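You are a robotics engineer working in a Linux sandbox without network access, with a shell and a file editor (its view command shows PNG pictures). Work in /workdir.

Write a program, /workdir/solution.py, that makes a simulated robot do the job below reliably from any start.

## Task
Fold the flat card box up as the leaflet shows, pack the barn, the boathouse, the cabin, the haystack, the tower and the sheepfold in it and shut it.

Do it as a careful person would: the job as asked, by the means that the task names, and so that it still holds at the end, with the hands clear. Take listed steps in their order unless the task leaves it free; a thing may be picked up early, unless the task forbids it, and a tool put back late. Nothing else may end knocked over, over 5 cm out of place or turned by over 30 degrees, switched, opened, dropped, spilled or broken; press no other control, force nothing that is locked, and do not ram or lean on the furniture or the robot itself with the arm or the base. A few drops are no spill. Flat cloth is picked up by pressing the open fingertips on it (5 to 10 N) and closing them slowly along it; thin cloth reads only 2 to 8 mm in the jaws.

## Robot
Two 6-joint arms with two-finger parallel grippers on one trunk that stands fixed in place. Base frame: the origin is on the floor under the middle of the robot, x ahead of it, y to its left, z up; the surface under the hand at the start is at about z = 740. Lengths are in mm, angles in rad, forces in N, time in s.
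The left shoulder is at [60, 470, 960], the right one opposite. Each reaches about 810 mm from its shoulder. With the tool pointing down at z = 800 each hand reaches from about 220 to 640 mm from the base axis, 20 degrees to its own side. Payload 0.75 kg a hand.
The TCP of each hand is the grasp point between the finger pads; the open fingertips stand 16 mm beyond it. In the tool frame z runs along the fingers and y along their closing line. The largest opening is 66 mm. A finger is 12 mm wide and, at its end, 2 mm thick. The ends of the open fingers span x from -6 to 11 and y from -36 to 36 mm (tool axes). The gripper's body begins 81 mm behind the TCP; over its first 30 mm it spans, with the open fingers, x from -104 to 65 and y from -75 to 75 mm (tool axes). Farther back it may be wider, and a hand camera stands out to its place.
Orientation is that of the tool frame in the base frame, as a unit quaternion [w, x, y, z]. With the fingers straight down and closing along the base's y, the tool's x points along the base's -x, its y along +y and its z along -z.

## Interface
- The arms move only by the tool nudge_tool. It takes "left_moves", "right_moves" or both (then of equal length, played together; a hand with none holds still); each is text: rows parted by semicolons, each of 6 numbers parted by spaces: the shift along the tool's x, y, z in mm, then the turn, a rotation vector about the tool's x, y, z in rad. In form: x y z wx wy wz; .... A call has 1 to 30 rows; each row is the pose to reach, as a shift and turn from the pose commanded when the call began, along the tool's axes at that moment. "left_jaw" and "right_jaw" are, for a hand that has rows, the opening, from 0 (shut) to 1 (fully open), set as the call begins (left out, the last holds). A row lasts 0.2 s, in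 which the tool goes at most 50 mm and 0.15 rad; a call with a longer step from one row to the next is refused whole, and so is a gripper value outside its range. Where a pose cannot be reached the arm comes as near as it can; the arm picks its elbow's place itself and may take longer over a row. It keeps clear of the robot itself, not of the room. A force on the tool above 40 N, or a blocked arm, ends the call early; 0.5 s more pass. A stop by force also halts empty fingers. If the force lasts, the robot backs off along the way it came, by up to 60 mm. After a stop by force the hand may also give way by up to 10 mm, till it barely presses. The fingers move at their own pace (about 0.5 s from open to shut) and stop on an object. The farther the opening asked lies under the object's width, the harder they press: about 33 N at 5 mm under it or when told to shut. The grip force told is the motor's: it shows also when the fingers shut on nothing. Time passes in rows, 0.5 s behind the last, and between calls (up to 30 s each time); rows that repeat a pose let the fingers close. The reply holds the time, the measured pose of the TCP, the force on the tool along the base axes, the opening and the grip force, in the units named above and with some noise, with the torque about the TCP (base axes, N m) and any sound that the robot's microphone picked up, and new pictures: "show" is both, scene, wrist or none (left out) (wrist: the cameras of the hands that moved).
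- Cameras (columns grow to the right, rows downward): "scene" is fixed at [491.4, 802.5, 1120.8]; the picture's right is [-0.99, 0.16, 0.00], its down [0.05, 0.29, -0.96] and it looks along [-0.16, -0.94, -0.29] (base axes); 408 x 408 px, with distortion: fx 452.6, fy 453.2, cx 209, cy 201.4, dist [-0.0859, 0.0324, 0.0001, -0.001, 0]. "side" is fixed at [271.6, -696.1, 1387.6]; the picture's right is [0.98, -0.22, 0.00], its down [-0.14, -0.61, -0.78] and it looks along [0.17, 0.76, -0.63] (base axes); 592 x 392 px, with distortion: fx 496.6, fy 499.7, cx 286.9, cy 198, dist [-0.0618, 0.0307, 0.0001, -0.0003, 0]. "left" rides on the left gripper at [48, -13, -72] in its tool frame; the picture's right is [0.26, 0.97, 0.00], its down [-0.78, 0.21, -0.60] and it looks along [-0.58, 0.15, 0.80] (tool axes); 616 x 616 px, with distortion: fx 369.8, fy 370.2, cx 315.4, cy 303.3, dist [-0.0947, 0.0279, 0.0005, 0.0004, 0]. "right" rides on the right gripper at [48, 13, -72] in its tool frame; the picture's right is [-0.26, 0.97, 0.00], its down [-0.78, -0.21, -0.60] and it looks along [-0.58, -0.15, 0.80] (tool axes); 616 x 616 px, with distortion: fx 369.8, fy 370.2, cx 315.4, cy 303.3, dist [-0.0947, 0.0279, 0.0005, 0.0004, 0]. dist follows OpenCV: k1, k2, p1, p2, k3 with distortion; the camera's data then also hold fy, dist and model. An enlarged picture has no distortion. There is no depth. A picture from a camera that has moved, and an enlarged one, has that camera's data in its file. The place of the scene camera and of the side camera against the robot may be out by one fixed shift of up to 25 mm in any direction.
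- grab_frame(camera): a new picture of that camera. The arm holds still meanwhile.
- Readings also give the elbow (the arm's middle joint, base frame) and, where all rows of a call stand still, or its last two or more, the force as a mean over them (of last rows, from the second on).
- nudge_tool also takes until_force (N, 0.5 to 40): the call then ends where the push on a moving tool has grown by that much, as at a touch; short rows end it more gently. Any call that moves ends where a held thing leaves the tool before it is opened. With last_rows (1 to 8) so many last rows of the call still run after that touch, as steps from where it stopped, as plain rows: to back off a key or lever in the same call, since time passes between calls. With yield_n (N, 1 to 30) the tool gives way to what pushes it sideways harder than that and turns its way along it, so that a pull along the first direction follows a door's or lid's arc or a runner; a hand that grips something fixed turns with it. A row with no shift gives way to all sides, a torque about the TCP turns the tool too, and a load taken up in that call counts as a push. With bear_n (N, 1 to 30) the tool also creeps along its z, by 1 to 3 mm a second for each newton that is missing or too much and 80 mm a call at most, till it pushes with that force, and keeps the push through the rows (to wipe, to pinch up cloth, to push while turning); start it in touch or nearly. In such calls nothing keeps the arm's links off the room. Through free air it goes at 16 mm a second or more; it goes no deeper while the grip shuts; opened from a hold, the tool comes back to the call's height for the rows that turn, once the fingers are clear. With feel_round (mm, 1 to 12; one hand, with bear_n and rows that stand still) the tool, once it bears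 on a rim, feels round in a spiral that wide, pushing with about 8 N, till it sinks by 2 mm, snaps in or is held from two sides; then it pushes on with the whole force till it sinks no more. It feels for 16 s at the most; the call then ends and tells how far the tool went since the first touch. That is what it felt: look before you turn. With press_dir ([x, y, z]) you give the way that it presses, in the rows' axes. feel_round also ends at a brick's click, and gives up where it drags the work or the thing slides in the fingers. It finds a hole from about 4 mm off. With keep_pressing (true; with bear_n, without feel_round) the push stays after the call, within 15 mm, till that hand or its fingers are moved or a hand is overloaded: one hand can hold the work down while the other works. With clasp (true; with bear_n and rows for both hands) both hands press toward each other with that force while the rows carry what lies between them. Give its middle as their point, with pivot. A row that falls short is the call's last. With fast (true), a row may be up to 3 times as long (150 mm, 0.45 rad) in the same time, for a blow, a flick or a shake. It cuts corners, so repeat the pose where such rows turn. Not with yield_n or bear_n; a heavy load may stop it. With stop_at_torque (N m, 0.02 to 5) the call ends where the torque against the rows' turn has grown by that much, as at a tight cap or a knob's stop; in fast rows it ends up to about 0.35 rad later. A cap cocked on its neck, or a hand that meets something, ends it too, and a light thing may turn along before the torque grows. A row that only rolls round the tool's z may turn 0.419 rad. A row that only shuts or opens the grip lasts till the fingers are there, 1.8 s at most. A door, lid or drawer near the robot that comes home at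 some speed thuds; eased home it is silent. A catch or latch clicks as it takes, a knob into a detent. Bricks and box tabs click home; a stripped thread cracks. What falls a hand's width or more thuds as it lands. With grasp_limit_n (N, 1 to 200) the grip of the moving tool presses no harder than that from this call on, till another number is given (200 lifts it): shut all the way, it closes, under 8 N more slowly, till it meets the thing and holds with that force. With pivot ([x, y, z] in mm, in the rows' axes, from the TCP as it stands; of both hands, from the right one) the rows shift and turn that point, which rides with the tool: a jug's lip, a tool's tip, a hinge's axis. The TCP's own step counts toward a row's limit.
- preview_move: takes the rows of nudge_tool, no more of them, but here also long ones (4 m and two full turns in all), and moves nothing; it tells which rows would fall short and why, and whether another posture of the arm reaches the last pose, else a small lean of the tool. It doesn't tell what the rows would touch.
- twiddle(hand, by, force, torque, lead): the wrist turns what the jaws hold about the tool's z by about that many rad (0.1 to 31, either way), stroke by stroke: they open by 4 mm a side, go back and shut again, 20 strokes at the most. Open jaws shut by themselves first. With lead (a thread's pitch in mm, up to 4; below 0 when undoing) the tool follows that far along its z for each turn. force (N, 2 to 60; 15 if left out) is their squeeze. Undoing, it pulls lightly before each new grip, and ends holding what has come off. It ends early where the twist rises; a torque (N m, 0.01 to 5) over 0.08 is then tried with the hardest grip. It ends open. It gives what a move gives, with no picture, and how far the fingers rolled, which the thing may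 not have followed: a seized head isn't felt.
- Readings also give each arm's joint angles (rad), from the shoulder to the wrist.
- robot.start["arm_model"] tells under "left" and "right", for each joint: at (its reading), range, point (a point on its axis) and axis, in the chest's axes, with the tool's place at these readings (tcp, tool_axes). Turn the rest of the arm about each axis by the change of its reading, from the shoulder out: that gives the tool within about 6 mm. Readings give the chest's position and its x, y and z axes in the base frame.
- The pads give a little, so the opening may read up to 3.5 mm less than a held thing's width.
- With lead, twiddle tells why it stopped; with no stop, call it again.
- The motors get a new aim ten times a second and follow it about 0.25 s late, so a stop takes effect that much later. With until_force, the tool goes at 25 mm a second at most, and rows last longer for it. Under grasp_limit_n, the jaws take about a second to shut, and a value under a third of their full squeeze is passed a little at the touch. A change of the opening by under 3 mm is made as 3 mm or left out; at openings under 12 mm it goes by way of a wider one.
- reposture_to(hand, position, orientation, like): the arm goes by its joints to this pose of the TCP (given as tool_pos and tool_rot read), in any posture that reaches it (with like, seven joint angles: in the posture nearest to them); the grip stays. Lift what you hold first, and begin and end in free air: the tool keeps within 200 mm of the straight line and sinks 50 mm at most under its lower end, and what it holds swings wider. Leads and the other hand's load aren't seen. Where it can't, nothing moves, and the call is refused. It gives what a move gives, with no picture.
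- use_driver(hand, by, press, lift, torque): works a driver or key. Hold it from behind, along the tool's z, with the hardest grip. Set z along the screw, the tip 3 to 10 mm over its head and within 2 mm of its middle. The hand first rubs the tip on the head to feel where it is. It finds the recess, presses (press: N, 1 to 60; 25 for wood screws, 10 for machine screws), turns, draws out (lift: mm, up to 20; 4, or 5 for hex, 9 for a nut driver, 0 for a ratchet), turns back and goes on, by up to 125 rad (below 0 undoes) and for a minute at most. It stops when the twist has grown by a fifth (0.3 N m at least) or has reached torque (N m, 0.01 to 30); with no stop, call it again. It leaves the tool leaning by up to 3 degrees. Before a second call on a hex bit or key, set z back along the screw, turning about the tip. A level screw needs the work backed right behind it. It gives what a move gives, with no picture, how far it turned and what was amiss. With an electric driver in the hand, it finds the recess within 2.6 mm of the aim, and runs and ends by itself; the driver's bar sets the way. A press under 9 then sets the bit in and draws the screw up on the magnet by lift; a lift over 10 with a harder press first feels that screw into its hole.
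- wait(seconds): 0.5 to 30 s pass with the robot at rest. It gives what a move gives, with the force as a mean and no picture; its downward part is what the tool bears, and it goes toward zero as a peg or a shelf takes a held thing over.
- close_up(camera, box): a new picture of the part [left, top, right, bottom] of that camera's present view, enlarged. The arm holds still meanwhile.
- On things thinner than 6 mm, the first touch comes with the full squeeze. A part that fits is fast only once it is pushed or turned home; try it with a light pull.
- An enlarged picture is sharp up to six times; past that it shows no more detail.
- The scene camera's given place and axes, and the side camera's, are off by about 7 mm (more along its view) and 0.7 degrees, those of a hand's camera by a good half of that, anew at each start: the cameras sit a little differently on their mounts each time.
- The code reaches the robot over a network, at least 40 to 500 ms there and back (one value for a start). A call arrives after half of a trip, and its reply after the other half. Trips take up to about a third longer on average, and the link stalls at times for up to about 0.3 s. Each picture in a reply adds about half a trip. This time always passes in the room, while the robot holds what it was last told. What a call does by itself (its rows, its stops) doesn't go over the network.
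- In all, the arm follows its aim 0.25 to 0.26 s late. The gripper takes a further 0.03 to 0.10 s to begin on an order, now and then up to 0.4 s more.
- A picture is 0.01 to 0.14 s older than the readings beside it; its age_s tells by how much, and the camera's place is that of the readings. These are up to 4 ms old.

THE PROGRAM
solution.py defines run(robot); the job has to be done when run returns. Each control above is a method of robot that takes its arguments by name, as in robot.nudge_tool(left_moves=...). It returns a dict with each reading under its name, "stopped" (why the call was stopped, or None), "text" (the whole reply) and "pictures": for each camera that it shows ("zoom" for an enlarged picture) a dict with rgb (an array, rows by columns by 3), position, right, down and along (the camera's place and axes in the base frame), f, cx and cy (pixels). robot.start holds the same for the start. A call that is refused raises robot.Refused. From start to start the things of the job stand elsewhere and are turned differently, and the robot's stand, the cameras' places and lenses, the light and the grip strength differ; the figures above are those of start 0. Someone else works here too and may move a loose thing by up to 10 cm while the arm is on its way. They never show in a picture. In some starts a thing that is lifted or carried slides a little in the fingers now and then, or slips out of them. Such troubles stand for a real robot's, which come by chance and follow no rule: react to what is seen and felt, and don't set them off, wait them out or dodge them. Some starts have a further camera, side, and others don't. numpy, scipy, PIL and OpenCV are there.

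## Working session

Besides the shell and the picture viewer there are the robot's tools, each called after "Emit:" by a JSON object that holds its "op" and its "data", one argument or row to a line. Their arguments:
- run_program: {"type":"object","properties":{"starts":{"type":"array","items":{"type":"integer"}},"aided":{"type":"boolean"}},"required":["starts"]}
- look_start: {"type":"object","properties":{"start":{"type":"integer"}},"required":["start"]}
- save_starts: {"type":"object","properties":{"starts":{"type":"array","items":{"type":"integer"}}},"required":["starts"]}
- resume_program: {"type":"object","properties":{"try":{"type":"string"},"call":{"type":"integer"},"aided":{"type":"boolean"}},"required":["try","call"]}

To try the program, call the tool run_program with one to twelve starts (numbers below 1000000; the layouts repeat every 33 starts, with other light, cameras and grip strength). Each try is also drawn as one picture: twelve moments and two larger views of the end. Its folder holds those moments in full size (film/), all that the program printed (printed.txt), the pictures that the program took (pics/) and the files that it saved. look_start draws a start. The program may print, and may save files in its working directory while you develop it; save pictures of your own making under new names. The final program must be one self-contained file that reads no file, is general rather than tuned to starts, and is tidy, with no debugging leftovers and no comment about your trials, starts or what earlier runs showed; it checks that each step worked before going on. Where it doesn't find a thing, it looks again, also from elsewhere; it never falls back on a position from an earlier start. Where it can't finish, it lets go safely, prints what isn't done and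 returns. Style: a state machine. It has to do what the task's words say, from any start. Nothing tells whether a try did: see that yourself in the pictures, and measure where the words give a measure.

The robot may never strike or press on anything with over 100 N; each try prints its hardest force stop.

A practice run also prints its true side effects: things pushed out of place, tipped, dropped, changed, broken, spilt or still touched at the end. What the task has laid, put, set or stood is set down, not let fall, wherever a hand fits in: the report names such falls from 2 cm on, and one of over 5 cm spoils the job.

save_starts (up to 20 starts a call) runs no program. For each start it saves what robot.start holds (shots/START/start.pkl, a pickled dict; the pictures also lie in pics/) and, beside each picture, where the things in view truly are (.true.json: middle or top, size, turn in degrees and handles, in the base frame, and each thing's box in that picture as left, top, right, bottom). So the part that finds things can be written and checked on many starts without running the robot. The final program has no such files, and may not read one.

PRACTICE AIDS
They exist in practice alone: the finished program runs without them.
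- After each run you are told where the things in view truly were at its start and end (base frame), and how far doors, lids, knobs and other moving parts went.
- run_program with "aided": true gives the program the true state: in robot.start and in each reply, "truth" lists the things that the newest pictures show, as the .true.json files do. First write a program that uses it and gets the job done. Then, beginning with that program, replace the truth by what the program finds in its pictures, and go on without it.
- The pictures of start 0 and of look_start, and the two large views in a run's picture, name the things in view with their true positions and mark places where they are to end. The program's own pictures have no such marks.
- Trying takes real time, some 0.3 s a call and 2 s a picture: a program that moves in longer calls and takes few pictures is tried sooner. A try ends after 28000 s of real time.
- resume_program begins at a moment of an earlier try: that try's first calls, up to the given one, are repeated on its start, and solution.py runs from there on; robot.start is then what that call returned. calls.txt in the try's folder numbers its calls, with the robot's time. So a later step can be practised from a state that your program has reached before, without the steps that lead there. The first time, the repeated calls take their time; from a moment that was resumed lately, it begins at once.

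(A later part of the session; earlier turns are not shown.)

```bash
cd /workdir && cat fin/d_see.py fin/z_dev.py fin/g1.py
```

```text
# -------------------------------------------------------------------------------------- seeing

CARD_WARMTH = 0.40          # log(red / blue) of card, less that of the grey table


class Picture:
    """A hand camera's picture, split into brightness and two colour channels."""

    def __init__(self, data, arm):
        self.data, self.arm, self.joints = data, arm, arm.joints
        self.rgb = cv2.GaussianBlur(data["rgb"].astype(np.float32), (0, 0), 0.7)
        red, green, blue = np.log(self.rgb + 14).transpose(2, 0, 1)
        self.light, self.warm, self.green = green.copy(), red - blue, green - (red + blue) / 2
        dark = self.rgb[..., 0] < 0.42 * np.percentile(self.rgb[..., 0], 80)
        if arm.grey is None:
            arm.grey = self.table_colour(~dark & (self.rgb.max(axis=2) < 245))
        self.warm -= arm.grey[0]
        self.green -= arm.grey[1]
        self.tan = np.clip(self.warm / CARD_WARMTH, 0, 1)
        black = dark & (cv2.blur(self.warm, (5, 5)) < 1.45 * CARD_WARMTH)
        robot = cv2.morphologyEx(black.astype(np.uint8), cv2.MORPH_OPEN, np.ones((11, 11)))
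        self.clear = cv2.erode(1 - robot, np.ones((11, 11)), borderValue=0).astype(np.float32)

    def table_colour(self, usable):
        """The colour that is common in the picture and has card's colour common beside it."""
        counts, bounds = np.histogram(self.warm[usable], np.arange(-0.6, 1.6, 0.01))
        counts = cv2.GaussianBlur(counts.astype(float), (0, 0), 3).ravel()
        step = round(100 * CARD_WARMTH)
        table = usable & (np.abs(self.warm - bounds[np.argmax(counts[:-step] * counts[step:])]) < 0.08)
        return np.median(self.warm[table]), np.median(self.green[table])

    def camera(self):
        return self.arm.true_pose(self.joints) @ self.arm.mount

    def project(self, points, camera=None):
        """Pixels of points; those behind the camera land outside the picture."""
        camera = self.camera() if camera is None else camera
        local = (np.asarray(points, float) - camera[:3, 3]) @ camera[:3, :3]
        flat = local[..., :2] / np.maximum(local[..., 2:], 1e-3)
        x, y = np.moveaxis(np.clip(flat, -2, 2), -1, 0)
        k1, k2, p1, p2, _ = self.data["dist"]
        square = x * x + y * y
        radial = 1 + k1 * square + k2 * square ** 2
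        u = x * radial + 2 * p1 * x * y + p2 * (square + 2 * x * x)
        v = y * radial + p1 * (square + 2 * y * y) + 2 * p2 * x * y
        return np.stack([self.data["f"] * u + self.data["cx"], self.data["fy"] * v + self.data["cy"]], axis=-1)

    def lines(self, camera, points, tangents, outwards):
        """Edge points in the picture, with the unit normals there that lead off the card."""
        pixels = self.project(points, camera)
        normals = unit(self.project(points + tangents, camera) - pixels)[:, ::-1] * [1, -1]
        way = np.sum(normals * (self.project(points + outwards, camera) - pixels), axis=1)
        return pixels, normals * np.where(way < 0, -1, 1)[:, None]

    def cardness(self):
        """1 on card, -1 on other things, 0 where the robot is in the way."""
        card = (np.abs(self.warm - CARD_WARMTH - 0.08) < 0.25) & (np.abs(self.green - 0.04) < 0.08)
        return (2 * card - 1).astype(np.float32) * self.clear


def sample(image, pixels):
    if not pixels.size:
        return np.zeros(pixels.shape[:-1])
    flat = pixels.reshape(len(pixels), -1, 2).astype(np.float32)
    return cv2.remap(image, flat, None, cv2.INTER_LINEAR).reshape(pixels.shape[:-1])


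def grid(xs, ys, z):
    x, y = np.meshgrid(xs, ys)
    return np.stack([x, y, np.full(x.shape, z)], axis=-1)


def profiles(image, pixels, normals, radius):
    """The image across each edge, in half pixels out to 4 beyond the radius, smoothed along the edge."""
    offsets = np.arange(-radius - 4, radius + 4.1, 0.5)
    across = pixels[:, None] + normals[:, None] * offsets[:, None]
    along = normals[:, None, ::-1] * [1, -1]
    return sum(sample(image, across + step * along) for step in (-3, 0, 3)) / 3


def drops(profile):
    return profile[:, 6:-10] - profile[:, 10:-6]


def peaks(responses, radius):
    """The offset and the height of each response's peak."""
    peak = responses[:, 1:-1].argmax(axis=1) + 1
    before, top, after = (responses[np.arange(len(peak)), peak + i] for i in (-1, 0, 1))
    between = np.clip(0.5 * (before - after) / np.minimum(before - 2 * top + after, -1e-6), -1, 1)
    return 0.5 * (peak + between) - radius, top


def search_box(pictures, box, turns):
    """Rough place of the box: its shape, turned in these ways, is slid over the pictured table."""
    cell, half = 4.0, 360.0
    xs, ys = np.arange(-240, 960, cell), np.arange(-760, 700, cell)
    tables = [sample(p.cardness(), p.project(grid(xs, ys, TABLE_Z + CARD))) for p in pictures]
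    best = (-np.inf, None)
    for yaw in box.place[2] + turns:
        poses = Box([*box.place[:2], yaw], box.angles).panel_poses()
        outlines = [apply(p, np.insert(panel[3], 2, CARD, axis=1)) for p, panel in zip(poses, PANELS.values())]
        scores = 0
        for picture, table in zip(pictures, tables):
            eye = picture.camera()[:3, 3]
            shape = np.zeros((int(2 * half / cell) + 1,) * 2, np.float32)
            for corners in outlines:
                cast = eye + (corners - eye) * (eye[2] - TABLE_Z - CARD) / np.maximum(eye[2] - corners[:, 2:], 20)
                cv2.fillPoly(shape, [np.round((cast[:, :2] - box.place[:2] + half) / cell).astype(np.int32)], 1)
            scores = scores + cv2.matchTemplate(table, 2 * shape - cv2.dilate(shape, np.ones((13, 13))), cv2.TM_CCORR)
        _, score, _, (column, row) = cv2.minMaxLoc(scores)
        if score > best[0]:
            best = score, Box([xs[column] + half, ys[row] + half, yaw], box.angles)
    return best[1]


# ------------------------------------------------------------ learning the arms' errors

ERROR_SPREAD = vec(1.5, 0.6, 0.6, 4, 2, 2, 0.3, 0.3, 0.3, 3, 3, 3, 0.4, 0.4, 0.2, 4, 4, 1.5)


def fit_camera(picture, blank):
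    """The camera's pose against the flat blank and the weights of a twist of it, or None."""
    camera = inverse(blank.frame()) @ picture.camera()
    points, outwards = EDGE_POINTS[EDGE_IS_CUT] + Z * CARD / 2, EDGE_NORMALS[EDGE_IS_CUT]
    rim = np.all([panel_at(points + reach * outwards) < 0 for reach in (4, 7, 10)], axis=0)
    tan = picture.rgb[..., 0] + 14 - np.exp(picture.arm.grey[0]) * (picture.rgb[..., 2] + 14)
    tan = np.where(picture.warm > 2.5 * CARD_WARMTH, 0, tan / np.percentile(tan, 90)).astype(np.float32)
    for radius in (24, 16, 10, 6, 4, 3, 2, 2):
        pixels, normals = picture.lines(camera, points, np.cross(outwards, Z), outwards)
        found, drop = peaks(drops(profiles(tan, pixels, normals, radius)), radius)
        targets = pixels + normals * found[:, None]
        visible = (sample(picture.clear, pixels) > 0.5) & (rim | (radius < 4))
        good = visible & (sample(picture.clear, targets) > 0.5) & (drop > 0.15)
        if good.sum() < 40:
            return None
        facing = np.sum(unit(camera[:3, 3] - points) * outwards, axis=1) > 0.1
        weights = np.where(facing & (radius < 4), 0.4, 1.0)[good]

        def misses(v):
            moved = picture.project(points[good], camera @ twist(v))
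            return np.sum((moved - targets[good]) * normals[good], axis=1) * weights

        step, information = robust_step(misses, np.zeros(6), 0, np.repeat([3, 12], 3), max(0.5, radius / 5))
        close = np.sum(np.abs(misses(step)) < 1)
        camera = camera @ twist(step)
    if close < 0.6 * visible.sum():
        return None
    spread = 2 * np.linalg.inv(information) + np.diag([0.04 ** 2] * 3 + [0.2 ** 2] * 3)
    return camera, np.linalg.inv(np.linalg.cholesky(spread))


def sight_blank(pictures, blank):
    """(picture, camera against the blank, weights) for each picture that shows the blank well."""
    fits = [(p, fit_camera(p, search_box([p], blank, np.arange(-9, 10, 3)))) for p in pictures]
    return [(p, *fit) for p, fit in fits if fit]


def calibrate(arms, series):
    """Fit both arms' errors to series of sightings, each of the blank lying in one place.

    Returns the blank as it lay last, and for each hand the number of those sightings that agree.
    """
    def seen_place(picture, camera, _):
        frame = picture.camera() @ inverse(camera)
        return (*frame[:2, 3], yaw_of(frame))

    def misses(v):
        for arm, errors in zip(arms, v[:36].reshape(2, 18)):
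            arm.set_errors(errors)
        return np.concatenate([weights @ twist_of(inverse(on_table(*place) @ camera) @ picture.camera())
                               for place, sightings in zip(v[36:].reshape(-1, 3), series)
                               for picture, camera, weights in sightings])

    places = np.ravel([np.median([seen_place(*s) for s in sightings], axis=0) for sightings in series])
    v = prior = np.r_[np.zeros(36), places]
    for scale in (200, 20, 6, 3, 2):
        v = robust_step(misses, v, prior, np.r_[ERROR_SPREAD, ERROR_SPREAD, np.full(len(places), 100)], scale)[0]
    errors = np.linalg.norm(misses(v).reshape(-1, 6), axis=1)[-len(series[-1]):]
    agreeing = [s[0].arm for s, error in zip(series[-1], errors) if error < 6]
    return Box(v[-3:]), [agreeing.count(arm) for arm in arms]


# ---------------------------------------------------------------------- following the box

# which edge points, the offsets to their visible rims, where they were found, and how well (0 to 1)
Edges = namedtuple("Edges", "numbers rims pixels normals weights strength")


def find_edges(picture, box, radius):
    """Look for the edges that the box should show in a picture, within a radius (pixels).

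    An edge shows as a step from card to table, as the dark band of the flutes, or as a step of shade.
    """
    camera = picture.camera()
    eye = camera[:3, 3]
    points, outwards, faces = box.edges()
    tangents, rays, distance = np.cross(outwards, faces), unit(points - eye), np.linalg.norm(points - eye, axis=1)
    across = unit(np.cross(tangents, rays))
    across *= np.where(np.sum(across * outwards, axis=1) < 0, -1, 1)[:, None]
    behind = box.depths(eye, points + 4 * across)
    outline = np.isinf(behind)
    fluted = ~outline & EDGE_IS_FLUTED & (np.sum(rays * outwards, axis=1) < -0.4)
    bent = np.abs(box.angles[EDGE_PANELS]) > 30
    shaded = ~outline & ~fluted & (bent | EDGE_IS_CUT & (behind > distance + 10))
    thickness = np.where(EDGE_IS_CUT, np.abs(np.sum(faces * across, axis=1)), outline) * ~fluted
    rims = across * (CARD / 2 * thickness)[:, None]
    pixels, normals = picture.lines(camera, points + rims, tangents, across)
    unhidden = box.depths(eye, points - 0.5 * outwards) > distance - 5
    used = np.flatnonzero((outline | fluted | shaded) & unhidden & (sample(picture.clear, pixels) > 0.5))
    pixels, normals, outline, fluted = pixels[used], normals[used], outline[used, None], fluted[used, None]
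    light = profiles(picture.light, pixels, normals, radius)
    band = np.minimum(light[:, 1:-15], light[:, 15:-1]) - light[:, 8:-8]
    shade = np.abs(drops(light)) / 0.1
    responses = np.where(outline, drops(profiles(picture.tan, pixels, normals, radius)) / 0.4,
                         np.where(fluted, np.maximum(band / 0.15, np.minimum(0.5 * shade, 0.9)), shade))
    found, strength = peaks(responses, radius)
    targets = pixels + normals * found[:, None]
    crowd = cKDTree(pixels).query_ball_point(pixels, 2.2, return_length=True)
    weights = np.where(outline | fluted, 1, 0.5).ravel() * sample(picture.clear, targets) / crowd
    return Edges(used, rims[used], targets, normals, weights, np.clip(strength, 0, 1))


def support(pictures, box, radius=2):
    """The weight of the box's edges that the pictures bear out, and of all that should show."""
    found = [find_edges(p, box, radius) for p in pictures]
    return sum(e.weights @ e.strength for e in found), sum(e.weights.sum() for e in found)


def refine_box(pictures, box, radii):
    """Fit the box's place and all creases that have been bent to the edges in the pictures."""
    free = np.flatnonzero(box.angles)
    cameras = [p.camera() for p in pictures]

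    def box_of(v):
        changed = Box(v[:3])
        changed.angles[free] = v[3:]
        return changed

    def misses(v):
        points = box_of(v).edges()[0]
        return np.concatenate([[0]] + [
            np.sum((picture.project(points[e.numbers] + e.rims, camera) - e.pixels) * e.normals, axis=1)
            * e.weights * (e.strength > 0.4) for picture, camera, e in zip(pictures, cameras, found)])

    v = prior = np.r_[box.place, box.angles[free]]
    for radius in radii:
        found = [find_edges(p, box_of(v), radius) for p in pictures]
        spread = np.r_[20, 20, 10, np.full(len(free), 3 if radius < 9 else 0.1)]
        v = robust_step(misses, v, prior, spread, max(0.6, radius / 5))[0]
    return box_of(v)


def fit_box(pictures, guesses, doubts):
    """Fit the best of some guesses to the pictures; doubts gives, for some creases, a range to try throughout."""
    def merit(trial):
        borne, due = support(pictures, trial, 3)
        return borne - 0.5 * due

    box = max((refine_box(pictures, guess, (14, 9, 7, 5)) for guess in guesses), key=merit)
    for name, (low, high) in list(doubts.items()) * min(len(doubts), 2):
        box = max([box] + [box.folded({name: a}) for a in np.arange(low, high, 5)], key=merit)
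    box = refine_box(pictures, box, (5, 3, 2))
    borne, due = support(pictures, box)
    return box, borne / (due + 30)


def locate_box(pictures, guesses, doubts):
    """The box as the pictures show it, wherever on the table it now is; None if they don't."""
    box, quality = fit_box(pictures, guesses, doubts)
    if quality < 0.65:
        moved = search_box(pictures, guesses[0], np.arange(-48, 49, 4))
        moved = search_box(pictures, moved, np.arange(-6, 7, 2))
        there = fit_box(pictures, [Box(moved.place, guess.angles) for guess in guesses], doubts)
        box, quality = max((box, quality), there, key=lambda fit: fit[1])
    return box if quality > 0.5 else None

import pickle, time, sys, os, zlib, traceback
np.set_printoptions(precision=1, suppress=True, linewidth=200)
OUT = open('o.txt', 'w')
def pr(*a): print(*a, file=OUT, flush=True)
SHORT = dict(zip(PANELS, 'floor RS LS RFE LFE RBE LBE FW WT IW BW lid RW LW F'.split()))
DRY = globals().get('DRY'); N = [0]; TRUTH = {}; NOW = [0.0]; LOOKS = []; REF = []
def things(r):
    t = r.get('truth') or []
    if isinstance(t, dict):
        t = t['things'] if 'things' in t else [x for v in t.values() for x in (v['things'] if isinstance(v, dict) else v)]
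    return {x['name'].replace('flat card box ', ''): x for x in t}
_call = Rig.call
def _c(s, name, **k):
    r = _call(s, name, **k); N[0] += 1; NOW[0] = r.get('time', 0)
    if r.get('stopped'): pr('  STOP c%d' % N[0], r['stopped'][11:55], *[x.lineno for x in traceback.extract_stack() if x.name not in ('_c', 'play', 'move_both', 'move', '_m') and x.filename.endswith('solution.py')][-1:])
    for l in r.get('text', '').split('\n'):
        if 'heard' in l or 'short' in l: pr('  c%d' % N[0], l[:120])
    if k.get('show'): TRUTH.update({n: dict(t, at=NOW[0]) for n, t in things(r).items()})
    return r
Rig.call = _c
def pack_pic(p): return dict(data=dict(p.data, rgb=cv2.imencode('.png', p.data['rgb'])[1]), hand=p.arm.name, joints=p.joints)
def arm_state(job): return {h: dict(a.__dict__) for h, a in job.rig.arms.items()}
def report(job, since):
    b = job.box; T = {n: t for n, t in TRUTH.items() if t['at'] > since}; out = []
    for n, a in zip(PANELS, b.angles):
        t = T.get(n, {}).get('now')
        if a or (t and abs(t) > 1.5): out.append('%s %.0f%s' % (SHORT[n], a, '' if t is None else '/%.0f' % t if abs(t - a) > 1.5 else '='))
    t = T.get('flat card box'); e = ''
    if t:
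        d = b.place - [*t['centre'][:2], t['yaw']]
        if not REF: REF.append(d)
        e = d - REF[0]
    pr('  box', b.place, e, ' '.join(out))
_locate = locate_box
def locate_box(pictures, expected, doubts):
    if DRY: return expected[0]
    t = time.process_time(); box = _locate(pictures, expected, doubts)
    LOOKS.append(dict(state=STATE[0], pics=[pack_pic(p) for p in pictures], expected=[(e.place, e.angles) for e in expected], doubts=doubts, box=box and (box.place, box.angles), truth={n: t for n, t in TRUTH.items() if t['at'] > NOW[0] - 12}))
    if not box: pr('  not found')
    else:
        b, d = support(pictures, box); pr('  q %.2f n %d %.1fs' % (b / (d + 30), d, time.process_time() - t))
    return box
STATE = ['']
_move = Rig.move; CAMS = {}
def spy(s, hand, tag):
    cfg = SPY[tag[0]]; cam = cfg.get('cam', 'scene'); 
    if cam not in CAMS: CAMS[cam] = s.robot.grab_frame(camera=cam)['pictures'][cam]; N[0] += 1
    d = CAMS[cam]; C = camera_pose(d)
    l = apply(inverse(C), apply(s.frame, cfg['at'])); u, v = d['f'] * l[:2] / l[2] + [d['cx'], d['cy']]; r = cfg.get('r', 90) * d['f'] / l[2]
    H, W = d['rgb'].shape[:2]; rp = s.robot.close_up(camera=cam, box=[int(max(u - r, 0)), int(max(v - r, 0)), int(min(u + r, W)), int(min(v + r, H))]); N[0] += 1
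    T = things(rp); t = T.get('flat card box'); a = s.arms[hand]
    where = t and np.r_[apply(inverse(s.frame), np.array(t['centre']) + np.r_[REF[0][:2], 0])[:2], t['yaw'] + REF[0][2] - yaw_of(s.frame)]
    pr(' c%d @%d' % (N[0], tag[1]), hand[0], 'w%.1f' % a.width, s.tip(hand, -1), s.tip(hand, 1)[1:], 'lag', (s.aim(hand) - s.pose(hand))[:3, 3], 'box', where, ' '.join('%s %.0f' % (SHORT[n], T[n]['now']) for n in PANELS if n in T and SHORT[n] in cfg['show'].split()))
def _m(s, hand, *ways, **k):
    out = _move(s, hand, *ways, **k); f = sys._getframe(1)
    if f.f_code.co_name in globals().get('SPY', {}) and not DRY: spy(s, hand, (f.f_code.co_name, f.f_lineno))
    return out
Rig.move = _m
def run(robot):
    state = 'survey'; cfg = globals().get('RESUME')
    if cfg:
        m = pickle.load(open('/workdir/runs/%s/marks.pkl' % cfg[0], 'rb'))[cfg[1]]; state = cfg[2] if len(cfg) > 2 else m['state']; N[0] = m['n']; REF.extend(m['ref'])
        job = Job.__new__(Job); job.__dict__.update(m['job']); job.box = Box(*m['box']); job.rig = Rig.__new__(Rig); job.rig.__dict__.update(robot=robot, frame=job.box.frame(), clicks=0, arms={})
        for h, d in m['arms'].items(): job.rig.arms[h] = a = Arm.__new__(Arm); a.__dict__.update(d)
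    else: job = Job(robot)
    marks = {}; tries = {}; globals()['JOB'] = job
    try:
        while state and state != globals().get('UNTIL'):
            tries[state] = tries.get(state, 0) + 1; STATE[0] = state; t0 = NOW[0]
            if tries[state] > globals().get('TRIES', {}).get(state, 4): pr('GIVE UP', state); break
            if job.box and not DRY:
                marks[state + str(tries[state])] = dict(state=state, n=N[0], ref=list(REF), arms=arm_state(job), box=(job.box.place, job.box.angles), job={k: v for k, v in job.__dict__.items() if k not in ('rig', 'box', 'sightings')})
            pr(state + str(tries[state]), 'c%d t%d' % (N[0], NOW[0]))
            state = getattr(job, state)()
            if STATE[0] == 'measure': REF.clear()
            if DRY: DRY.show(STATE[0])
            elif job.box: report(job, NOW[0] - 12)
    except Exception: pr(traceback.format_exc()[-700:])
    pr('end c%d t%d cpu %d' % (N[0], NOW[0], time.process_time()))
    if not DRY:
        pickle.dump(marks, open('marks.pkl', 'wb')); pickle.dump(dict(looks=LOOKS, arms=arm_state(job), extra=globals().get('EXTRA')), open('looks.pkl', 'wb'))
RESUME=('056_start19','shut1','flap'); TRIES={'shut':1}
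D=dict(at=(0,-10,70),r=150,cam='side',show='BW lid F'); SPY={'tuck_flap':D}
```

```bash
cd /workdir && cat fin/e_fold.py
```

```text
# ------------------------------------------------------------------------------------- folding
# Creased card springs back by some two fifths, so each panel is bent far beyond its place and held there.
# All poses here are in the box's frame.  `way` is +1 for the right (far) side of the box, -1 for the left.

PRESSING = tool(lean(0, -35), Y)


def upright(swing):
    """The jaws along y and the camera towards the robot, with the fingertips swung towards +y."""
    return tool(-in_yz(90 + swing), -X)


def drag_blank(rig, blank, places):
    """Slide the blank through places on the table, under a fingertip of each hand."""
    rig.frame = np.eye(4)
    rots = {"left": tool(lean(0, -33), Y), "right": tool(lean(0, 25), -Y)}
    across = np.linspace(-1, 1, 13) * (35 if blank.angles.any() else 65)

    def stray(spot):
        return max(abs(apply(on_table(*place), spot)[0] - 372) for place in [blank.place] + places)

    spots = {hand: min(grid(across, ys, 5).reshape(-1, 3), key=stray)
             for hand, ys in (("left", (140, 105)), ("right", (-55, -100)))}

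    def at(hand, place, height=0):
        return tip_at(rots[hand], apply(on_table(*place), spots[hand]) + height * Z)

    rig.travel({hand: at(hand, blank.place, 130) for hand in HANDS}, dict.fromkeys(HANDS, 0))
    rig.move_both({hand: [at(hand, blank.place, 12)] for hand in HANDS})
    rig.move_both({hand: [at(hand, blank.place), (at(hand, blank.place), -11 * Z)] for hand in HANDS}, step=4)
    for start, end in zip([blank.place] + places, places):
        pulls = {hand: 4 * unit((at(hand, end) - at(hand, start))[:3, 3]) - 11 * Z for hand in HANDS}
        rig.move_both({hand: [(at(hand, start + share * (end - start)), pulls[hand])
                              for share in np.linspace(0, 1, 6)] for hand in HANDS}, step=9, rest=2)
    lags = {hand: np.clip((at(hand, end) - rig.pose(hand))[:3, 3] * [1, 1, 0], -15, 15) for hand in HANDS}
    rig.move_both({hand: [(shift(*lags[hand]) @ at(hand, end), pulls[hand])] for hand in HANDS}, step=4, rest=2)
    rig.move_both({hand: [rig.pose(hand), shift(0, 0, 130) @ rig.pose(hand)] for hand in HANDS})


def hold_down(rig, x, y, force, width=OPEN):
    """Press the box to the table with both fingertips of the left hand."""
    def at(height):
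        return tip_at(PRESSING, (x, y, height))

    if rig.tip("left")[2] > 30:
        rig.travel({"left": at(120)}, {"left": width})
    else:
        rig.rise("left", 18)
    rig.move("left", at(15))
    rig.move("left", at(5), step=4)
    rig.move("left", (at(5), force[2] * Z), (at(5), force), frozen=True)


def fold_side(rig, box, way, bend):
    """Hook a side's edge off the table, get a finger under it and roll it over the floor."""
    angle = box[side_name(way)]
    out, crease = way * X, vec(81.5 * way, -50, 0)
    rot = tool(lean(-13 * way, 0), Y)
    finger = finger_towards(rot, out)

    def at(point):
        return tip_at(rot, crease + point, finger, OPEN)

    def spoke(a):
        return cos(a) * out + sin(a) * Z

    def behind(a):
        low = 49 * spoke(a) + min(11, 49 * sin(a) - 2) * rot[:, 2]
        share = np.clip((a - 45) / 35, 0, 1)
        return (1 - share) * low + share * 38 * spoke(a) + CARD / 2 * (Z - spoke(a + 90))

    def pushing(a):
        return at(behind(a)), 4 * spoke(a + 90) - 3 * (a < 50) * spoke(a)

    if angle < 9:
        hold_down(rig, -22 * way, -24, vec(7 * way, 0, -24), 50)
    rig.travel({"right": at(59 * out + 110 * Z)}, {"right": OPEN})
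    if angle < 9:
        for push in (14, 16, 18):
            rig.move("right", at(59 * out + 25 * Z), at(55 * out + 10 * Z))
            rig.move("right", at(54 * out + Z), step=3)
            rig.move("right", at(54 * out - 5 * Z), step=3, rest=1, frozen=True)
            level = np.clip(rig.tip("right", finger)[2], -3, 2) * Z
            rig.move("right", (at(48.5 * out + level), -push * out - 6 * Z), step=3, frozen=True)
            rig.move("right", *[(at(48.5 * spoke(a) + level), min(3, 0.2 * a) * spoke(a + 90) - push * spoke(a))
                                for a in np.linspace(0, 34, 9)[1:]], step=4)
            rig.wait(1.5)
            if np.linalg.norm(rig.tip("right", finger) - crease) > 44:
                break
        else:
            return
        angle = 12
        rig.move("right", at(59 * out + 22 * Z), step=6)
    angle = min(angle, 60)
    rig.move("right", at(behind(angle) + 8 * out + 12 * Z), at(behind(angle) + 7 * out), step=8)
    hold_down(rig, -18 * way, 52, vec(2 * way, 0, -20), 50)
    rig.move("right", *map(pushing, np.linspace(angle, bend, 22)), step=6, rest=2)
    aim = bend
    for _ in range(3):
        tip = rig.tip("right", finger) - crease - CARD / 2 * Z
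        short = bend - angle_of(tip @ out, tip[2]) - 2.3
        if short < 1.5:
            break
        aim += min(short, 10)
        rig.move("right", pushing(aim), rest=2)
    rig.wait(6)
    rig.move("right", *[at(behind(a)) for a in np.linspace(bend - 10, 70, 6)], step=8)


def side_name(way, part="side"):
    return ("right " if way > 0 else "left ") + part


def fold_front_ear(rig, box, way, bend):
    """Take a front ear between the loose jaws and swing it in."""
    angle = box[side_name(way, "front ear")]

    def along(a):
        return vec(-way * sin(a), -cos(a), 0)

    def at(a, aside=0, height=24, side=88):
        heading = np.clip(a, -10, 150)
        point = vec(way * (81.5 + 24 * cos(side) / sin(side)), -73.4, height) + 44 * along(a)
        return tip_at(tool(-Z, way * along(heading)), point + aside * along(heading + 90))

    side = box[side_name(way)]
    hold_down(rig, 0, 135, -20 * Z)
    rig.travel({"right": at(angle, 0, 110, side)}, {"right": 36})
    rig.move("right", at(angle, 0, 24, side))
    if angle < 0:
        rig.move("right", *[at(a, 14) for a in np.linspace(angle, 0, 4)], step=8)
    angle = max(angle, 0)
    rig.move("right", at(angle), jaw=8, rest=1)
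    rig.move("right", *map(at, np.linspace(angle, bend, 20)), step=8, swing=0.14)
    rig.wait(6)
    rig.move("right", *map(at, np.linspace(bend, 90, 8)), step=8, swing=0.14)
    rig.move("right", at(90), at(90, 0, 90), jaw=25)


def near_finger(y, z, swing, width=OPEN):
    """The upright tool with the tip of its finger on the -y side at a point."""
    return tip_at(upright(swing), (0, y, z), -1, width)


def far_finger(y, z, swing, width=OPEN):
    return tip_at(upright(swing), (0, y, z), 1, width)


def raise_front_wall(rig, box):
    """Lift the box by a side, get a finger under the front, raise it and crease the wall's top."""
    def at(y, z, swing):
        """While it leans low, the hand keeps to the robot's side, away from what stands on the table."""
        low = np.clip((swing - 35) / 10, 0, 1)
        return tip_at(turn(Z, -28 * low) @ upright(swing), (-10 - 35 * low, y, z), -1, OPEN)

    def under(a, radius, swing):
        return at(-76.5 - radius * cos(a) - 1.5 * sin(a), 1.5 + radius * sin(a), swing)

    def side_at(height):
        return tip_at(tool(lean(0, -15), Y), (-81.5, -10, height))

    rig.travel({"left": side_at(120), "right": at(-200, 130, 25)}, {"left": 30, "right": OPEN})
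    rig.move_both({"left": [side_at(60), side_at(24)], "right": [at(-200, 50, 35), at(-200, 12, 45)]})
    rig.move("left", side_at(24), jaw=0, rest=2)
    rig.move("right", at(-198, 5, 45), step=4)
    rig.move("left", side_at(50), step=8)
    rig.move("right", at(-166, 5, 45), step=8)
    rig.move("left", side_at(27), step=6)
    rig.move("left", side_at(27), side_at(27), side_at(27), side_at(80), jaw=30)
    hold_down(rig, 0, 60, vec(0, -3, -20))
    rig.move("right", *[under(*step) for step in ((15, 90, 45), (30, 88, 40), (45, 85, 35), (60, 80, 30),
                                                  (75, 75, 25), (90, 72, 20))], step=7)
    rig.move("right", *[(at(-78 + 22 * sin(a), 50.6 + 22 * cos(a) + 1.5 * sin(a), 20), 8 * in_yz(-a))
                        for a in (0, 15, 30, 45, 60)], step=4)
    rig.wait(3)
    rig.move("right", at(-80, 70, 20), at(-130, 60, 25), at(-170, 75, 30), at(-190, 130, 30), step=12)


def roll_front_wall(rig):
    """Roll the inner wall over the ears, squeeze it till its tabs are over their slots, and press them home.

    The tabs scrape over the floor; rocking the jaws forward lifts them, and rocking back lowers them.
    """
    def squeeze(swing, grip):
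        rig.move("right", (near_finger(-78, 7, swing, 12), -2 * Z), jaw=0, swing=0.025, rest=4, grasp_limit_n=grip)

    hold_down(rig, 0, 105, vec(0, -3, -18))
    rig.travel({"right": far_finger(-165, 150, 30, 56)}, {"right": 56})
    rig.move("right", far_finger(-165, 90, 35, 56), far_finger(-150, 80, 35, 56))
    rig.move("right", *[far_finger(*step, 56) for step in ((-115, 84, 35), (-80, 92, 35), (-55, 89, 32), (-39, 75, 20),
                                                           (-33, 63, 8), (-31, 52, 0), (-31, 36, 0))], step=6)
    for y, z, width, swing in ((-83, 28, 46, 0), (-79, 18, 37, -2), (-78.5, 6, 32, -3), (-78, 6, 24, -3)):
        rig.move("right", (near_finger(y, z, swing, width), -3 * Z), jaw=width, step=3, rest=2)
    for _ in range(4):
        squeeze(-3, 200)
        squeeze(5, 200)
        if rig.arms["right"].width < 11.5:
            break
        squeeze(-3, 4)
    squeeze(-3, 200)
    for grip in (12, 3):
        squeeze(-3, grip)
    rig.move("right", rig.pose("right"), jaw=40, rest=3, grasp_limit_n=200)
    rig.rise("right", 62)
    rig.move("right", tip_at(upright(0), (0, -70.5, 60)), jaw=0, rest=2)
    rig.move("right", (tip_at(upright(0), (0, -70.5, 52)), -22 * Z), step=3, rest=3)


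def pinch_front_wall(rig):
    """Hold the box down by its front wall with the right hand."""
    rig.travel({"right": tip_at(upright(0), (0, -73.5, 110))}, {"right": 30})
    rig.move("right", FRONT_PINCH)
    rig.move("right", FRONT_PINCH, jaw=0, rest=2)
    rig.move("right", (FRONT_PINCH, -15 * Z))


FRONT_PINCH = tip_at(upright(0), (0, -73.5, 15))


def let_go_front_wall(rig):
    rig.move("right", rig.pose("right"))
    rig.move("right", shift(0, 0, 3) @ rig.pose("right"), jaw=28, rest=2)
    rig.rise("right", 70)


def fold_back_ear(rig, box, way, bend):
    """Sweep a back ear in with the shut jaws."""
    def at(a, height=30):
        leading = vec(-10.6 * np.clip(3 * cos(a), -1, 1), 8.25 - 11.75 * np.clip(3 * sin(a), -1, 1))
        x, y = vec(81.5, 73.4) + 42 * in_xy(a + 90)[:2] + 1.5 * in_xy(a)[:2] - leading
        return tip_at(tool(lean(way * np.clip(-a / 4, 0, 12), -25), Y), (way * x, y, height))

    start = box[side_name(way, "back ear")] - 24
    rig.travel({"left": at(start, 110)}, {"left": 0})
    rig.move("left", at(start))
    rig.move("left", *[(at(a), -3 * vec(way * cos(a), sin(a), 0)) for a in np.linspace(start + 12, bend, 22)], step=9)
    rig.wait(6)
    rig.move("left", *map(at, np.linspace(bend - 10, 70, 7)), at(70, 80), step=10)


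def on_open_lid(slope, x, along, inside):
    """A point of the lid, while it is in line with the back wall; `along` counts from the lid's crease."""
    return vec(x, 76.5, 1.5) + (along + 49.2) * in_yz(slope) + inside * in_yz(slope + 90)


def on_closing_lid(gape, along, inside=-1.5):
    """A point on the lid's middle line, while the back wall stands upright."""
    return vec(0, 76.5, 50.7) + along * in_yz(180 - gape) + inside * in_yz(270 - gape)


def lid_slope(box):
    _, y, z = apply(inverse(box.frame()) @ box.panel_poses()[NUMBER["lid"]], (0, 240, 1.5))
    return angle_of(y - 76.5, z - 1.5)


def raise_back_wall(rig, box):
    """Tip the box forward by its front wall, get a finger under the lid and raise it with the back wall."""
    def at(y, z):
        return far_finger(y, z, -45)

    def under(slope, along=166):
        return at(*on_open_lid(slope, 0, along, -1.5)[1:])

    slope = max(10, lid_slope(box) - 5)
    if slope < 12:
        rig.travel({"left": at(326, 110)}, {"left": OPEN})
        rig.move("left", at(326, 8))
        tipped = shift(0, -78, 0) @ pose(turn(X, 7)) @ shift(0, 78, 0) @ FRONT_PINCH
        rig.move("right", (tipped, -5 * Z), step=3, swing=0.03)
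        rig.move("left", at(288, 8), step=10)
        rig.move("right", (FRONT_PINCH, -15 * Z), step=3, swing=0.04)
    else:
        rig.travel({"left": shift(0, 0, 60) @ under(slope, 215)}, {"left": OPEN})
        rig.move("left", under(slope, 215))
    rig.move("left", *map(under, np.linspace(slope, 100, 10)), step=14)
    rig.wait(4)
    rig.move("left", *map(under, np.arange(90, 39, -10)), under(40, 205), step=16)


def fold_wing(rig, box, way, width):
    """Roll a wing up between the jaws, then squeeze it down on the lid till the jaws are so wide."""
    rest, angle = lid_slope(box), box[side_name(way, "lid wing")]

    def pinching(a, along=103):
        spoke = way * cos(a) * X + sin(a) * in_yz(rest + 90)
        return tip_at(tool(-in_yz(rest), -way * spoke), on_open_lid(rest, way * 77, along, 0) + 33 * spoke)

    def astride(x, opening, roll, slope=70, along=103):
        inside, pitch = in_yz(slope + 90), roll * (0.25 if way > 0 else 0.38)
        rot = tool(-in_yz(slope - pitch), -cos(roll) * X + way * sin(roll) * inside)
        across = rot[:, 1] * finger_towards(rot, inside)
        outer = on_open_lid(slope, way * (x - opening * abs(across[0])), along, -1.5 - 5 * sin(roll))
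        return tip_at(rot, outer + across * opening / 2)

    if angle < 35:
        rig.travel({"left": pinching(angle, 225)}, {"left": 60})
        rig.move("left", pinching(angle))
        rig.move("left", pinching(angle), jaw=0, rest=2)
        rig.move("left", *map(pinching, np.linspace(angle, 108, 15)), swing=0.14)
        rig.wait(2)
        rig.move("left", *map(pinching, np.linspace(108, 62, 7)), swing=0.14)
        rig.move("left", pinching(62), pinching(62, 205), jaw=30)
    rig.travel({"left": astride(125, OPEN, 56, rest - 7, 215)}, {"left": OPEN})
    rig.move("left", astride(125, OPEN, 56, rest - 7), *[astride(120, OPEN, 56, s) for s in np.linspace(rest, 70, 4)])
    for x, opening, roll in ((72, OPEN, 56), (62, 44, 45), (52, 30, 25), (43, width, 0)):
        rig.move("left", astride(x, opening, roll), jaw=opening, step=8)
    rig.wait(5.5)
    rig.move("left", *[astride(40, 52, 0, s) for s in np.linspace(70, rest, 4)], astride(40, 52, 0, rest, 215), jaw=52)


def fold_flap(rig, box, bend):
    """Crease the lid's flap half way: it has to stay springy, since its friction keeps the lid shut."""
    rest, angle = lid_slope(box), box["lid flap"]

    def at(a, radius=14):
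        slope = rest - np.clip(0.5 * (a - 80), 0, 18)
        return tip_at(upright(slope + a - 90), on_open_lid(slope, 0, 142.9, 0) + radius * in_yz(slope + a))

    rig.travel({"left": at(angle, 85)}, {"left": 60})
    rig.move("left", at(angle))
    rig.move("left", at(angle), jaw=0, rest=2)
    rig.move("left", *map(at, np.linspace(angle, bend, 14)), swing=0.14)
    rig.wait(4)
    rig.move("left", *map(at, np.linspace(bend, 60, 6)), swing=0.14)
    rig.move("left", at(60), at(60, 70), jaw=30)


def spanning(other, width, gape, alongs, inside=-1.5):
    """The point over the closing lid that lies a jaws' width from the other fingertip."""
    return min((on_closing_lid(gape, along, inside) for along in alongs),
               key=lambda point: abs(np.linalg.norm(point - other) - width))


def swing_lid(rig, box):
    """While the right hand holds the front down, the left swings the lid over and stays astride its crease."""
    def behind_lid(slope, along, swing, inside=-1.5):
        point = on_open_lid(slope, 0, along, inside) if slope <= 90 else on_closing_lid(180 - slope, along, inside)
        return near_finger(*point[1:], swing, 62), 2.5 * (inside > -2) * in_yz(slope + 90)

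    def astride(y):
        _, lid_y, lid_z = spanning(vec(0, y, 43), 62, 29, np.arange(20, 80, 0.25))
        return near_finger(lid_y, lid_z, angle_of(lid_z - 43, y - lid_y) - 90, 62), 2.5 * in_yz(-120)

    def on_front(y, z):
        return far_finger(y, z, 58, 24)

    rest = box["back wall"]
    rig.travel({"right": far_finger(-85, 130, 45, 24), "left": behind_lid(rest, 215, -65, -70)[0]},
               {"right": 24, "left": 62})
    rig.move("right", on_front(-76, 72), on_front(-73, 58))
    rig.move("right", on_front(-73, 53), step=3)
    rig.move("right", (on_front(-73, 52.5), -18 * Z), frozen=True)
    rig.move("left", behind_lid(rest, 100, -65, -25))
    rig.move("left", *[behind_lid(*step) for step in (
        (rest + 3, 92, -65), (55, 80, -65), (65, 70, -65), (78, 60, -65), (90, 54, -65), (105, 53, -62),
        (120, 53, -60), (135, 54, -57))], astride(80), astride(77), step=9, rest=2)
    rig.move("right", on_front(-73, 53))
    rig.move("right", on_front(-76, 59), on_front(-120, 85), far_finger(-110, 170, 35, 24), step=12)


def tuck_flap(rig, box):
    """One fingertip bends the flap in behind the front wall; the other then presses the lid down flush."""
    rest, width = box["lid flap"], 60

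    def on_flap(gape, flap, off=0):
        heading = 180 - gape + flap
        near = on_closing_lid(gape, 142.9, 0) + 28 * in_yz(heading) + (1.5 + off) * in_yz(heading - 90)
        hover = np.interp(flap, (85, 105), (6, 0)) + off
        far = spanning(near, width, gape, np.arange(50, 130, 0.25), -1.5 - hover)
        push = 0.07 * max(flap - rest, 0) * in_yz(heading + 90) - (gape < 20) * Z
        return near_finger(*near[1:], angle_of(*(far - near)[1:]), width), push

    def on_lid(y, z, swing, push):
        return far_finger(y, z, swing, width), -push * Z

    rig.move("right", on_flap(27, rest, 35), on_flap(27, rest, 6), jaw=width)
    for bend in (110, 118, 126):
        rig.move("right", *[on_flap(27, a) for a in np.linspace(rest, bend, 8)], step=4, rest=1)
        rig.move("right", on_flap(22, bend), on_flap(17, bend), on_flap(12.5, bend), step=4, rest=2)
        _, y, z = rig.tip("right", 1)
        if angle_of(76.5 - y, z - 52.2) < 15:
            break
        rig.move("right", on_flap(27, bend - 15), on_flap(27, rest, 6), step=6)
    else:
        return
    rig.move("right", on_lid(y, z, 12, 1), on_lid(y - 1, z - 2, 0, 2), swing=0.06, rest=1)
    rig.move("right", on_lid(-13, 58, 0, 3), on_lid(-13, 52.2, 0, 4), on_lid(-13, 52.2, 0, 8), step=3, rest=3)
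```

```bash
cd /workdir && cat fin/h_job.py; cat tools/dry2.py; cat tools/clear.py
```

```text
# ---------------------------------------------------------------------------- the state machine

# Views for the hand cameras: (orientation of the tool, the point looked at, its distance).
OVERVIEW = {"left": (tool(-Z, -X), (330, 110, TABLE_Z), 380), "right": (tool(-Z, -X), (330, -130, TABLE_Z), 380)}
ROUGH_VIEWS = [
    {"left": (tool(lean(0, -30), Y), (0, 110, 0), 320), "right": (tool(lean(0, 20), -Y), (0, -30, 0), 330)},
    {"left": (tool(lean(-8, -25), X), (10, 150, 0), 300), "right": (tool(lean(-8, 18), X), (10, -60, 0), 300)},
]
FINE_VIEWS = [
    {"left": (tool(-Z, -X), (-20, 190, 0), 250), "right": (tool(-Z, -X), (-20, -100, 0), 250)},
    {"left": (tool(lean(0, -55), -X), (-60, 150, 0), 250), "right": (tool(lean(0, 45), -X), (-60, -70, 0), 270)},
    {"left": (tool(lean(-15, -30), (-1, -0.6, 0)), (-70, 60, 0), 230),
     "right": (tool(lean(25, 25), (-1, -1, 0)), (50, -80, 0), 250)},
    {"left": (tool(lean(25, -25), (-1, 1, 0)), (70, 130, 0), 230), "right": (tool(lean(0, 25), -Y), (0, -70, 0), 260)},
    {"left": (tool(lean(0, -35), Y), (0, -40, 0), 260), "right": (tool(lean(0, 15), X), (20, -110, 0), 250)},
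    {"left": (tool(lean(0, -35), Y), (0, 150, 0), 260), "right": (tool(lean(-13, 0), Y), (0, -100, 0), 230)},
    {"left": (tool(lean(0, -40), X), (40, 190, 0), 230), "right": (tool(lean(13, 0), Y), (-30, -100, 0), 230)},
]
BOX_VIEWS = [
    {"left": (upright(-12), (0, 100, 20), 300), "right": (upright(15), (0, -60, 20), 290)},
    {"left": (tool(lean(15, -15), (-1, 0.6, 0)), (0, 60, 20), 340),
     "right": (tool(lean(15, 15), (-1, -0.6, 0)), (0, -30, 20), 340)},
]
# The box's distance and turn: to have its left side clear of the robot's stand, its right side within reach, and for the rest.
FAR, NEAR, WORK = (390, 5), (338, 0), (378, 0)


def front(wall, top, inner):
    return {"front wall": wall, "wall top": top, "inner wall": inner}


class Job:
    """Each state is a method that does one step, checks it, and returns the next state's name."""

    def __init__(self, robot):
        self.rig = Rig(robot)
        self.box = None
        self.sightings = []
        self.bends = {}
        self.pinching = False

    def take_box(self, box):
        self.box, self.rig.frame = box, box.frame()

    def look(self, *guesses, doubts=None):
        """Find the box anew, with the free hands; each guess tells how its creases may have changed."""
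        guesses = [self.box.folded(guess) for guess in guesses or [{}]]
        hands = ["left"] if self.pinching else HANDS
        for hand in hands:
            self.rig.rise(hand, 110)
        pictures = []
        for views in BOX_VIEWS:
            pictures += self.rig.photograph({hand: views[hand] for hand in hands})
            box = len(pictures) > 1 and locate_box(pictures, guesses, doubts or {})
            if box:
                return self.take_box(box)
        raise Trouble("the box is not to be seen")

    def bend(self, name, first, wanted):
        """How far to bend a crease: at a further attempt, further by what it sprang back too much."""
        self.bends[name] = first if name not in self.bends or self.box[name] < wanted - 25 else min(
            self.bends[name] + (wanted - self.box[name]) / 0.6, first + 15)
        return self.bends[name]

    def survey(self):
        rig = self.rig
        rig.frame = np.eye(4)
        pictures = rig.photograph(OVERVIEW)
        blank = search_box(pictures, Box((350, 0, 0)), np.arange(-60, 61, 4))
        rig.frame = on_table(*blank.place[:2], 0)
        for views in ROUGH_VIEWS:
            pictures += rig.photograph(views)
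        self.sightings = [sight_blank(pictures, blank)]
        if len(self.sightings[0]) < 4:
            return "survey"
        blank, agreeing = calibrate(list(rig.arms.values()), self.sightings)
        self.take_box(blank)
        return "lay_out" if min(agreeing) >= 2 else "survey"

    def lay_out(self):
        """Bring the blank square before the robot, keeping it back while it moves along the table."""
        x, y, _ = self.box.place
        goal = self.station(*FAR)
        back = [vec(min(x, goal[0] - 0.7 * (goal[1] - y)), *goal[1:])] if goal[1] - y > 60 else []
        drag_blank(self.rig, self.box, back + [goal])
        self.take_box(Box(goal))
        return "measure"

    def measure(self):
        pictures = [p for views in FINE_VIEWS for p in self.rig.photograph(views)]
        sightings = sight_blank(pictures, search_box(pictures[:2], self.box, np.arange(-40, 41, 4)))
        if len(sightings) < 10:
            return "survey"
        self.sightings.append(sightings)
        blank, agreeing = calibrate(list(self.rig.arms.values()), self.sightings)
        if min(agreeing) < 5:
            return "survey"
        self.take_box(blank)
        return "left_side"

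    def station(self, x, yaw):
        return vec(x, np.clip(self.box.place[1], -70, -25), yaw)

    def move_to(self, station):
        """Drag the box to a station unless it is there; tells whether it was."""
        goal = self.station(*station)
        if np.all(np.abs(self.box.place - goal) < (9, 15, 4)):
            return True
        drag_blank(self.rig, self.box, [goal])
        self.take_box(Box(goal, self.box.angles))
        self.look()
        return False

    def side(self, way, station):
        name, ears = side_name(way), [side_name(way, end + " ear") for end in ("front", "back")]
        if self.move_to(station):
            fold_side(self.rig, self.box, way, self.bend(name, 156, 92))
            self.look({name: 92, **dict.fromkeys(ears, -40)}, doubts={name: (0.1, 130), **dict.fromkeys(ears, (-60, 15))})
        return self.box[name] > 87

    def left_side(self):
        return "right_side" if self.side(-1, FAR) else "left_side"

    def right_side(self):
        return "front_ears" if self.side(1, NEAR) else "right_side"

    def front_ears(self):
        if not self.move_to(WORK):
            return "front_ears"
        for way in (1, -1):
            name = side_name(way, "front ear")
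            if self.box[name] < 76:
                fold_front_ear(self.rig, self.box, way, self.bend(name, 150, 85))
                self.look({name: 85}, doubts={name: (-60, 130)})
                return "front_ears"
        return "front_wall"

    def front_wall(self):
        raise_front_wall(self.rig, self.box)
        self.look(front(50, 30, 2), front(25, 15, 2), front(0.1, 0.1, 0.1))
        return "roll_over" if self.box["front wall"] > 30 else "front_wall"

    def roll_over(self):
        clicks = self.rig.clicks
        roll_front_wall(self.rig)
        self.look(front(90, 92, 87), front(48, 57, 54), front(50, 30, 2))
        return "back_ears" if self.rig.clicks > clicks else "roll_over"

    def pinch(self):
        if not self.pinching:
            pinch_front_wall(self.rig)
            self.pinching = True

    def back_ears(self):
        for way in (1, -1):
            name = side_name(way, "back ear")
            if self.box[name] < 80:
                self.pinch()
                fold_back_ear(self.rig, self.box, way, self.bend(name, 157, 90))
                self.look({name: 90}, doubts={name: (-60, 130)})
                return "back_ears"
        return "back_wall"

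    def back_wall(self):
        self.pinch()
        raise_back_wall(self.rig, self.box)
        self.look({"back wall": 42, "lid": 1}, doubts={"back wall": (0.1, 80)})
        return "wings" if lid_slope(self.box) > 30 else "back_wall"

    def wings(self):
        for way in (1, -1):
            name = side_name(way, "lid wing")
            if self.box[name] < 89:
                self.pinch()
                fold_wing(self.rig, self.box, way, 15)
                self.look({name: 96}, doubts={name: (0.1, 140)})
                return "wings"
        return "flap"

    def flap(self):
        self.pinch()
        fold_flap(self.rig, self.box, self.bend("lid flap", 108, 60))
        self.look({"lid flap": 60}, doubts={"lid flap": (0.1, 100)})
        if self.box["lid flap"] < 53:
            return "flap"
        let_go_front_wall(self.rig)
        self.pinching = False
        self.look()
        return "pack"

    def pack(self):
        return "shut"

    def shut(self):
        rig = self.rig
        swing_lid(rig, self.box)
        tuck_flap(rig, self.box)
        rig.move("left", shift(0, 10, 5) @ rig.pose("left"), shift(0, 50, 70) @ rig.pose("left"), step=10)
        rig.move("right", rig.pose("right"), shift(0, 0, 12) @ rig.pose("right"), step=3)
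        self.look({"back wall": 89, "lid": 91, "lid flap": 88}, {"back wall": 86, "lid": 55}, {"back wall": 52, "lid": 55},
                  doubts={"lid": (30, 100), "back wall": (40, 92)})
        return None
"""dry run with a perfect fake robot: reach and clearances per state.  dry2.py start [x y yaw]"""
import sys,pickle,os; sys.path.insert(0,'/workdir/tools'); os.chdir('/tmp')
import numpy as np, clear
from scipy.spatial.transform import Rotation as Ro
class Fake:
    class Refused(Exception): pass
    def __init__(s): s.worst={}; s.t=0; s.quiet=False; s.all={}
    def init(s,n):
        s.start=pickle.load(open('/workdir/shots/%d/start.pkl'%n,'rb')); s.A={h:G['Arm'](h,s.start) for h in('left','right')}; s.P={h:a.reading for h,a in s.A.items()}; s.w={h:66 for h in s.A}; s.t=0; s.n=n
    def reply(s,text=''):
        r=dict(text=text,stopped=None,time=s.t,pictures=s.start['pictures'])
        for h,P in s.P.items():
            q=Ro.from_matrix(P[:3,:3]).as_quat(); r.update({h+'_tool_pos':P[:3,3],h+'_tool_rot':q[[3,0,1,2]],h+'_gripper_width':s.w[h],h+'_ft_force':[0,0,0],h+'_gripper_force':0})
        return r
    def note(s,k,v):
        if v<s.worst.get(k,(999,))[0]:
            f=sys._getframe(2)
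            while f.f_code.co_name in('nudge_tool','call','_c','play','move_both','move','travel','rise','_m'): f=f.f_back
            s.worst[k]=(v,f.f_lineno)
    def nudge_tool(s,**k):
        P0=dict(s.P); R={h:[np.array(r.split(),float) for r in k[h+'_moves'].split(';')] for h in s.P if h+'_moves' in k}; n=len(next(iter(R.values()))); s.t+=0.2*n+0.7
        for h in R:
            if h+'_jaw' in k: s.w[h]=66*k[h+'_jaw']
        for i in range(n):
            for h in R:
                P=P0[h]@G['pose'](G['rotation'](R[h][i][3:]),R[h][i][:3]); d,a=G['gap'](P,s.P[h]); assert d<50 and a<0.15
                s.note('-jump',-np.degrees(np.abs(s.A[h].solve(P)[0]-s.A[h].solve(s.P[h])[0]).max())); s.P[h]=P
            if i%2 and i<n-1: continue
            X={}
            for h,a in s.A.items():
                q,room=a.reach(s.P[h]); X[h]=Y=clear.hand(s.P[h],s.w[h],a.chain(q)[2])
                if h in R:
                    z=Y[(Y[:,0]>405)&(Y[:,1]<-235),2]
                    for kk,v in(('plate',clear.plate(Y)),('table',Y[clear.NF:,2].min()-740),('room',room),('q5',np.degrees(q[4])),('street',z.min()-740 if len(z) else 999)): s.note(kk,v)
            s.note('hands',clear.between(X['left'],X['right']))
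        return s.reply('click' if k.get('grasp_limit_n')==3 else '')
    def wait(s,seconds): s.t+=seconds; return s.reply()
    def show(s,tag):
        if not s.quiet: print('%-11s t%4.0f'%(tag,s.t),' '.join('%s %.0f@%d'%(k,*v) for k,v in sorted(s.worst.items())))
        for k,v in s.worst.items(): s.all[tag,k]=min(s.all.get((tag,k),(999,)),v+(s.n,))
        s.worst={}
F=Fake(); G={'DRY':F}; exec(open('/workdir/solution.py').read(),G); LAY=pickle.load(open('/workdir/tools/lay.pkl','rb'))
G['pr']=lambda *a:print(*a) if 'Traceback' in str(a[0]) or 'Error' in str(a[0]) or 'Trouble' in str(a[0]) else 0
def go(n,off=(0,0,0)):
    F.init(n); b=LAY[n]['flat card box']; Box=G['Box']
    def cur(): return Box([*b['centre'][:2],b['yaw']]) if G['STATE'][0]=='survey' else Box(G['JOB'].box.place+[0,0,off[2]])
    G.update(search_box=lambda *a:cur(),sight_blank=lambda p,b:p,calibrate=lambda a,s:(cur(),[9,9]),Picture=lambda *a:0)
    G['locate_box']=lambda p,e,d:Box(e[0].place+(off if G['STATE'][0]=='right_side' and e[0]['right side'] else 0),e[0].angles)
    G['run'](F)
if __name__=='__main__':
    if sys.argv[1]=='all':
        F.quiet=True; G['UNTIL']='measure'
        for n in range(33): go(n)
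        for k,v in sorted(F.all.items()): print(k,'%.0f line %d start %d'%v)
    else: go(int(sys.argv[1]),np.array(sys.argv[2:5] or [0,0,0],float))
"""clearance model of the gripper (dev only)"""
import numpy as np
from scipy.spatial import cKDTree
def boxpts(x,y,z,d=9):
    g=[np.linspace(a,b,max(2,int((b-a)/d)+1)) for a,b in(x,y,z)]; P=np.stack(np.meshgrid(*g,indexing='ij'),-1); m=np.ones(P.shape[:3],bool); m[1:-1,1:-1,1:-1]=False
    return P[m]
BODY=np.vstack([boxpts((-35,25),(-78,78),(-105,-72)),boxpts((-32,32),(-35,35),(-215,-97)),boxpts((25,65),(-22,22),(-95,-66)),boxpts((-120,-60),(-30,30),(-135,-90)),boxpts((-60,-35),(-15,15),(-125,-100))])
def finger():
    P=[]
    for z in np.arange(17,-72,-4.):
        s=min(17-z,65)/65; x0,x1=-3.5-28.5*s,7+18*s; t=2+25*min(17-z,52)/52; u=min(17-z,52)*0.07
        P+=[(x,y,z) for x in np.linspace(x0,x1,5) for y in(u,t)]
    return np.array(P)
FING=finger()
def fingers(w): return np.vstack([(FING+[0,w/2,0]),(FING+[0,w/2,0])*[1,-1,1]])
def hand(A,w,pt):
    P=np.vstack([fingers(w),BODY])@A[:3,:3].T+A[:3,3]; el,wr=pt[2],pt[3]; ax=(wr-el)/300; a=np.cross(ax,[0,0,1.]); a/=np.linalg.norm(a); b=np.cross(ax,a)
    F=np.array([el+ax*s+28*(np.cos(t)*a+np.sin(t)*b) for s in np.arange(0,320,15) for t in np.arange(0,6.2,0.785)])
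    return np.vstack([P,F])
NF=2*len(FING)
def plate(P): return np.linalg.norm(np.stack([np.maximum(P[:,0]-180,0),np.maximum(np.maximum(P[:,2]-833,788-P[:,2]),0)],1),axis=1).min()
def between(P,Q): return cKDTree(P).query(Q)[0].min()
```

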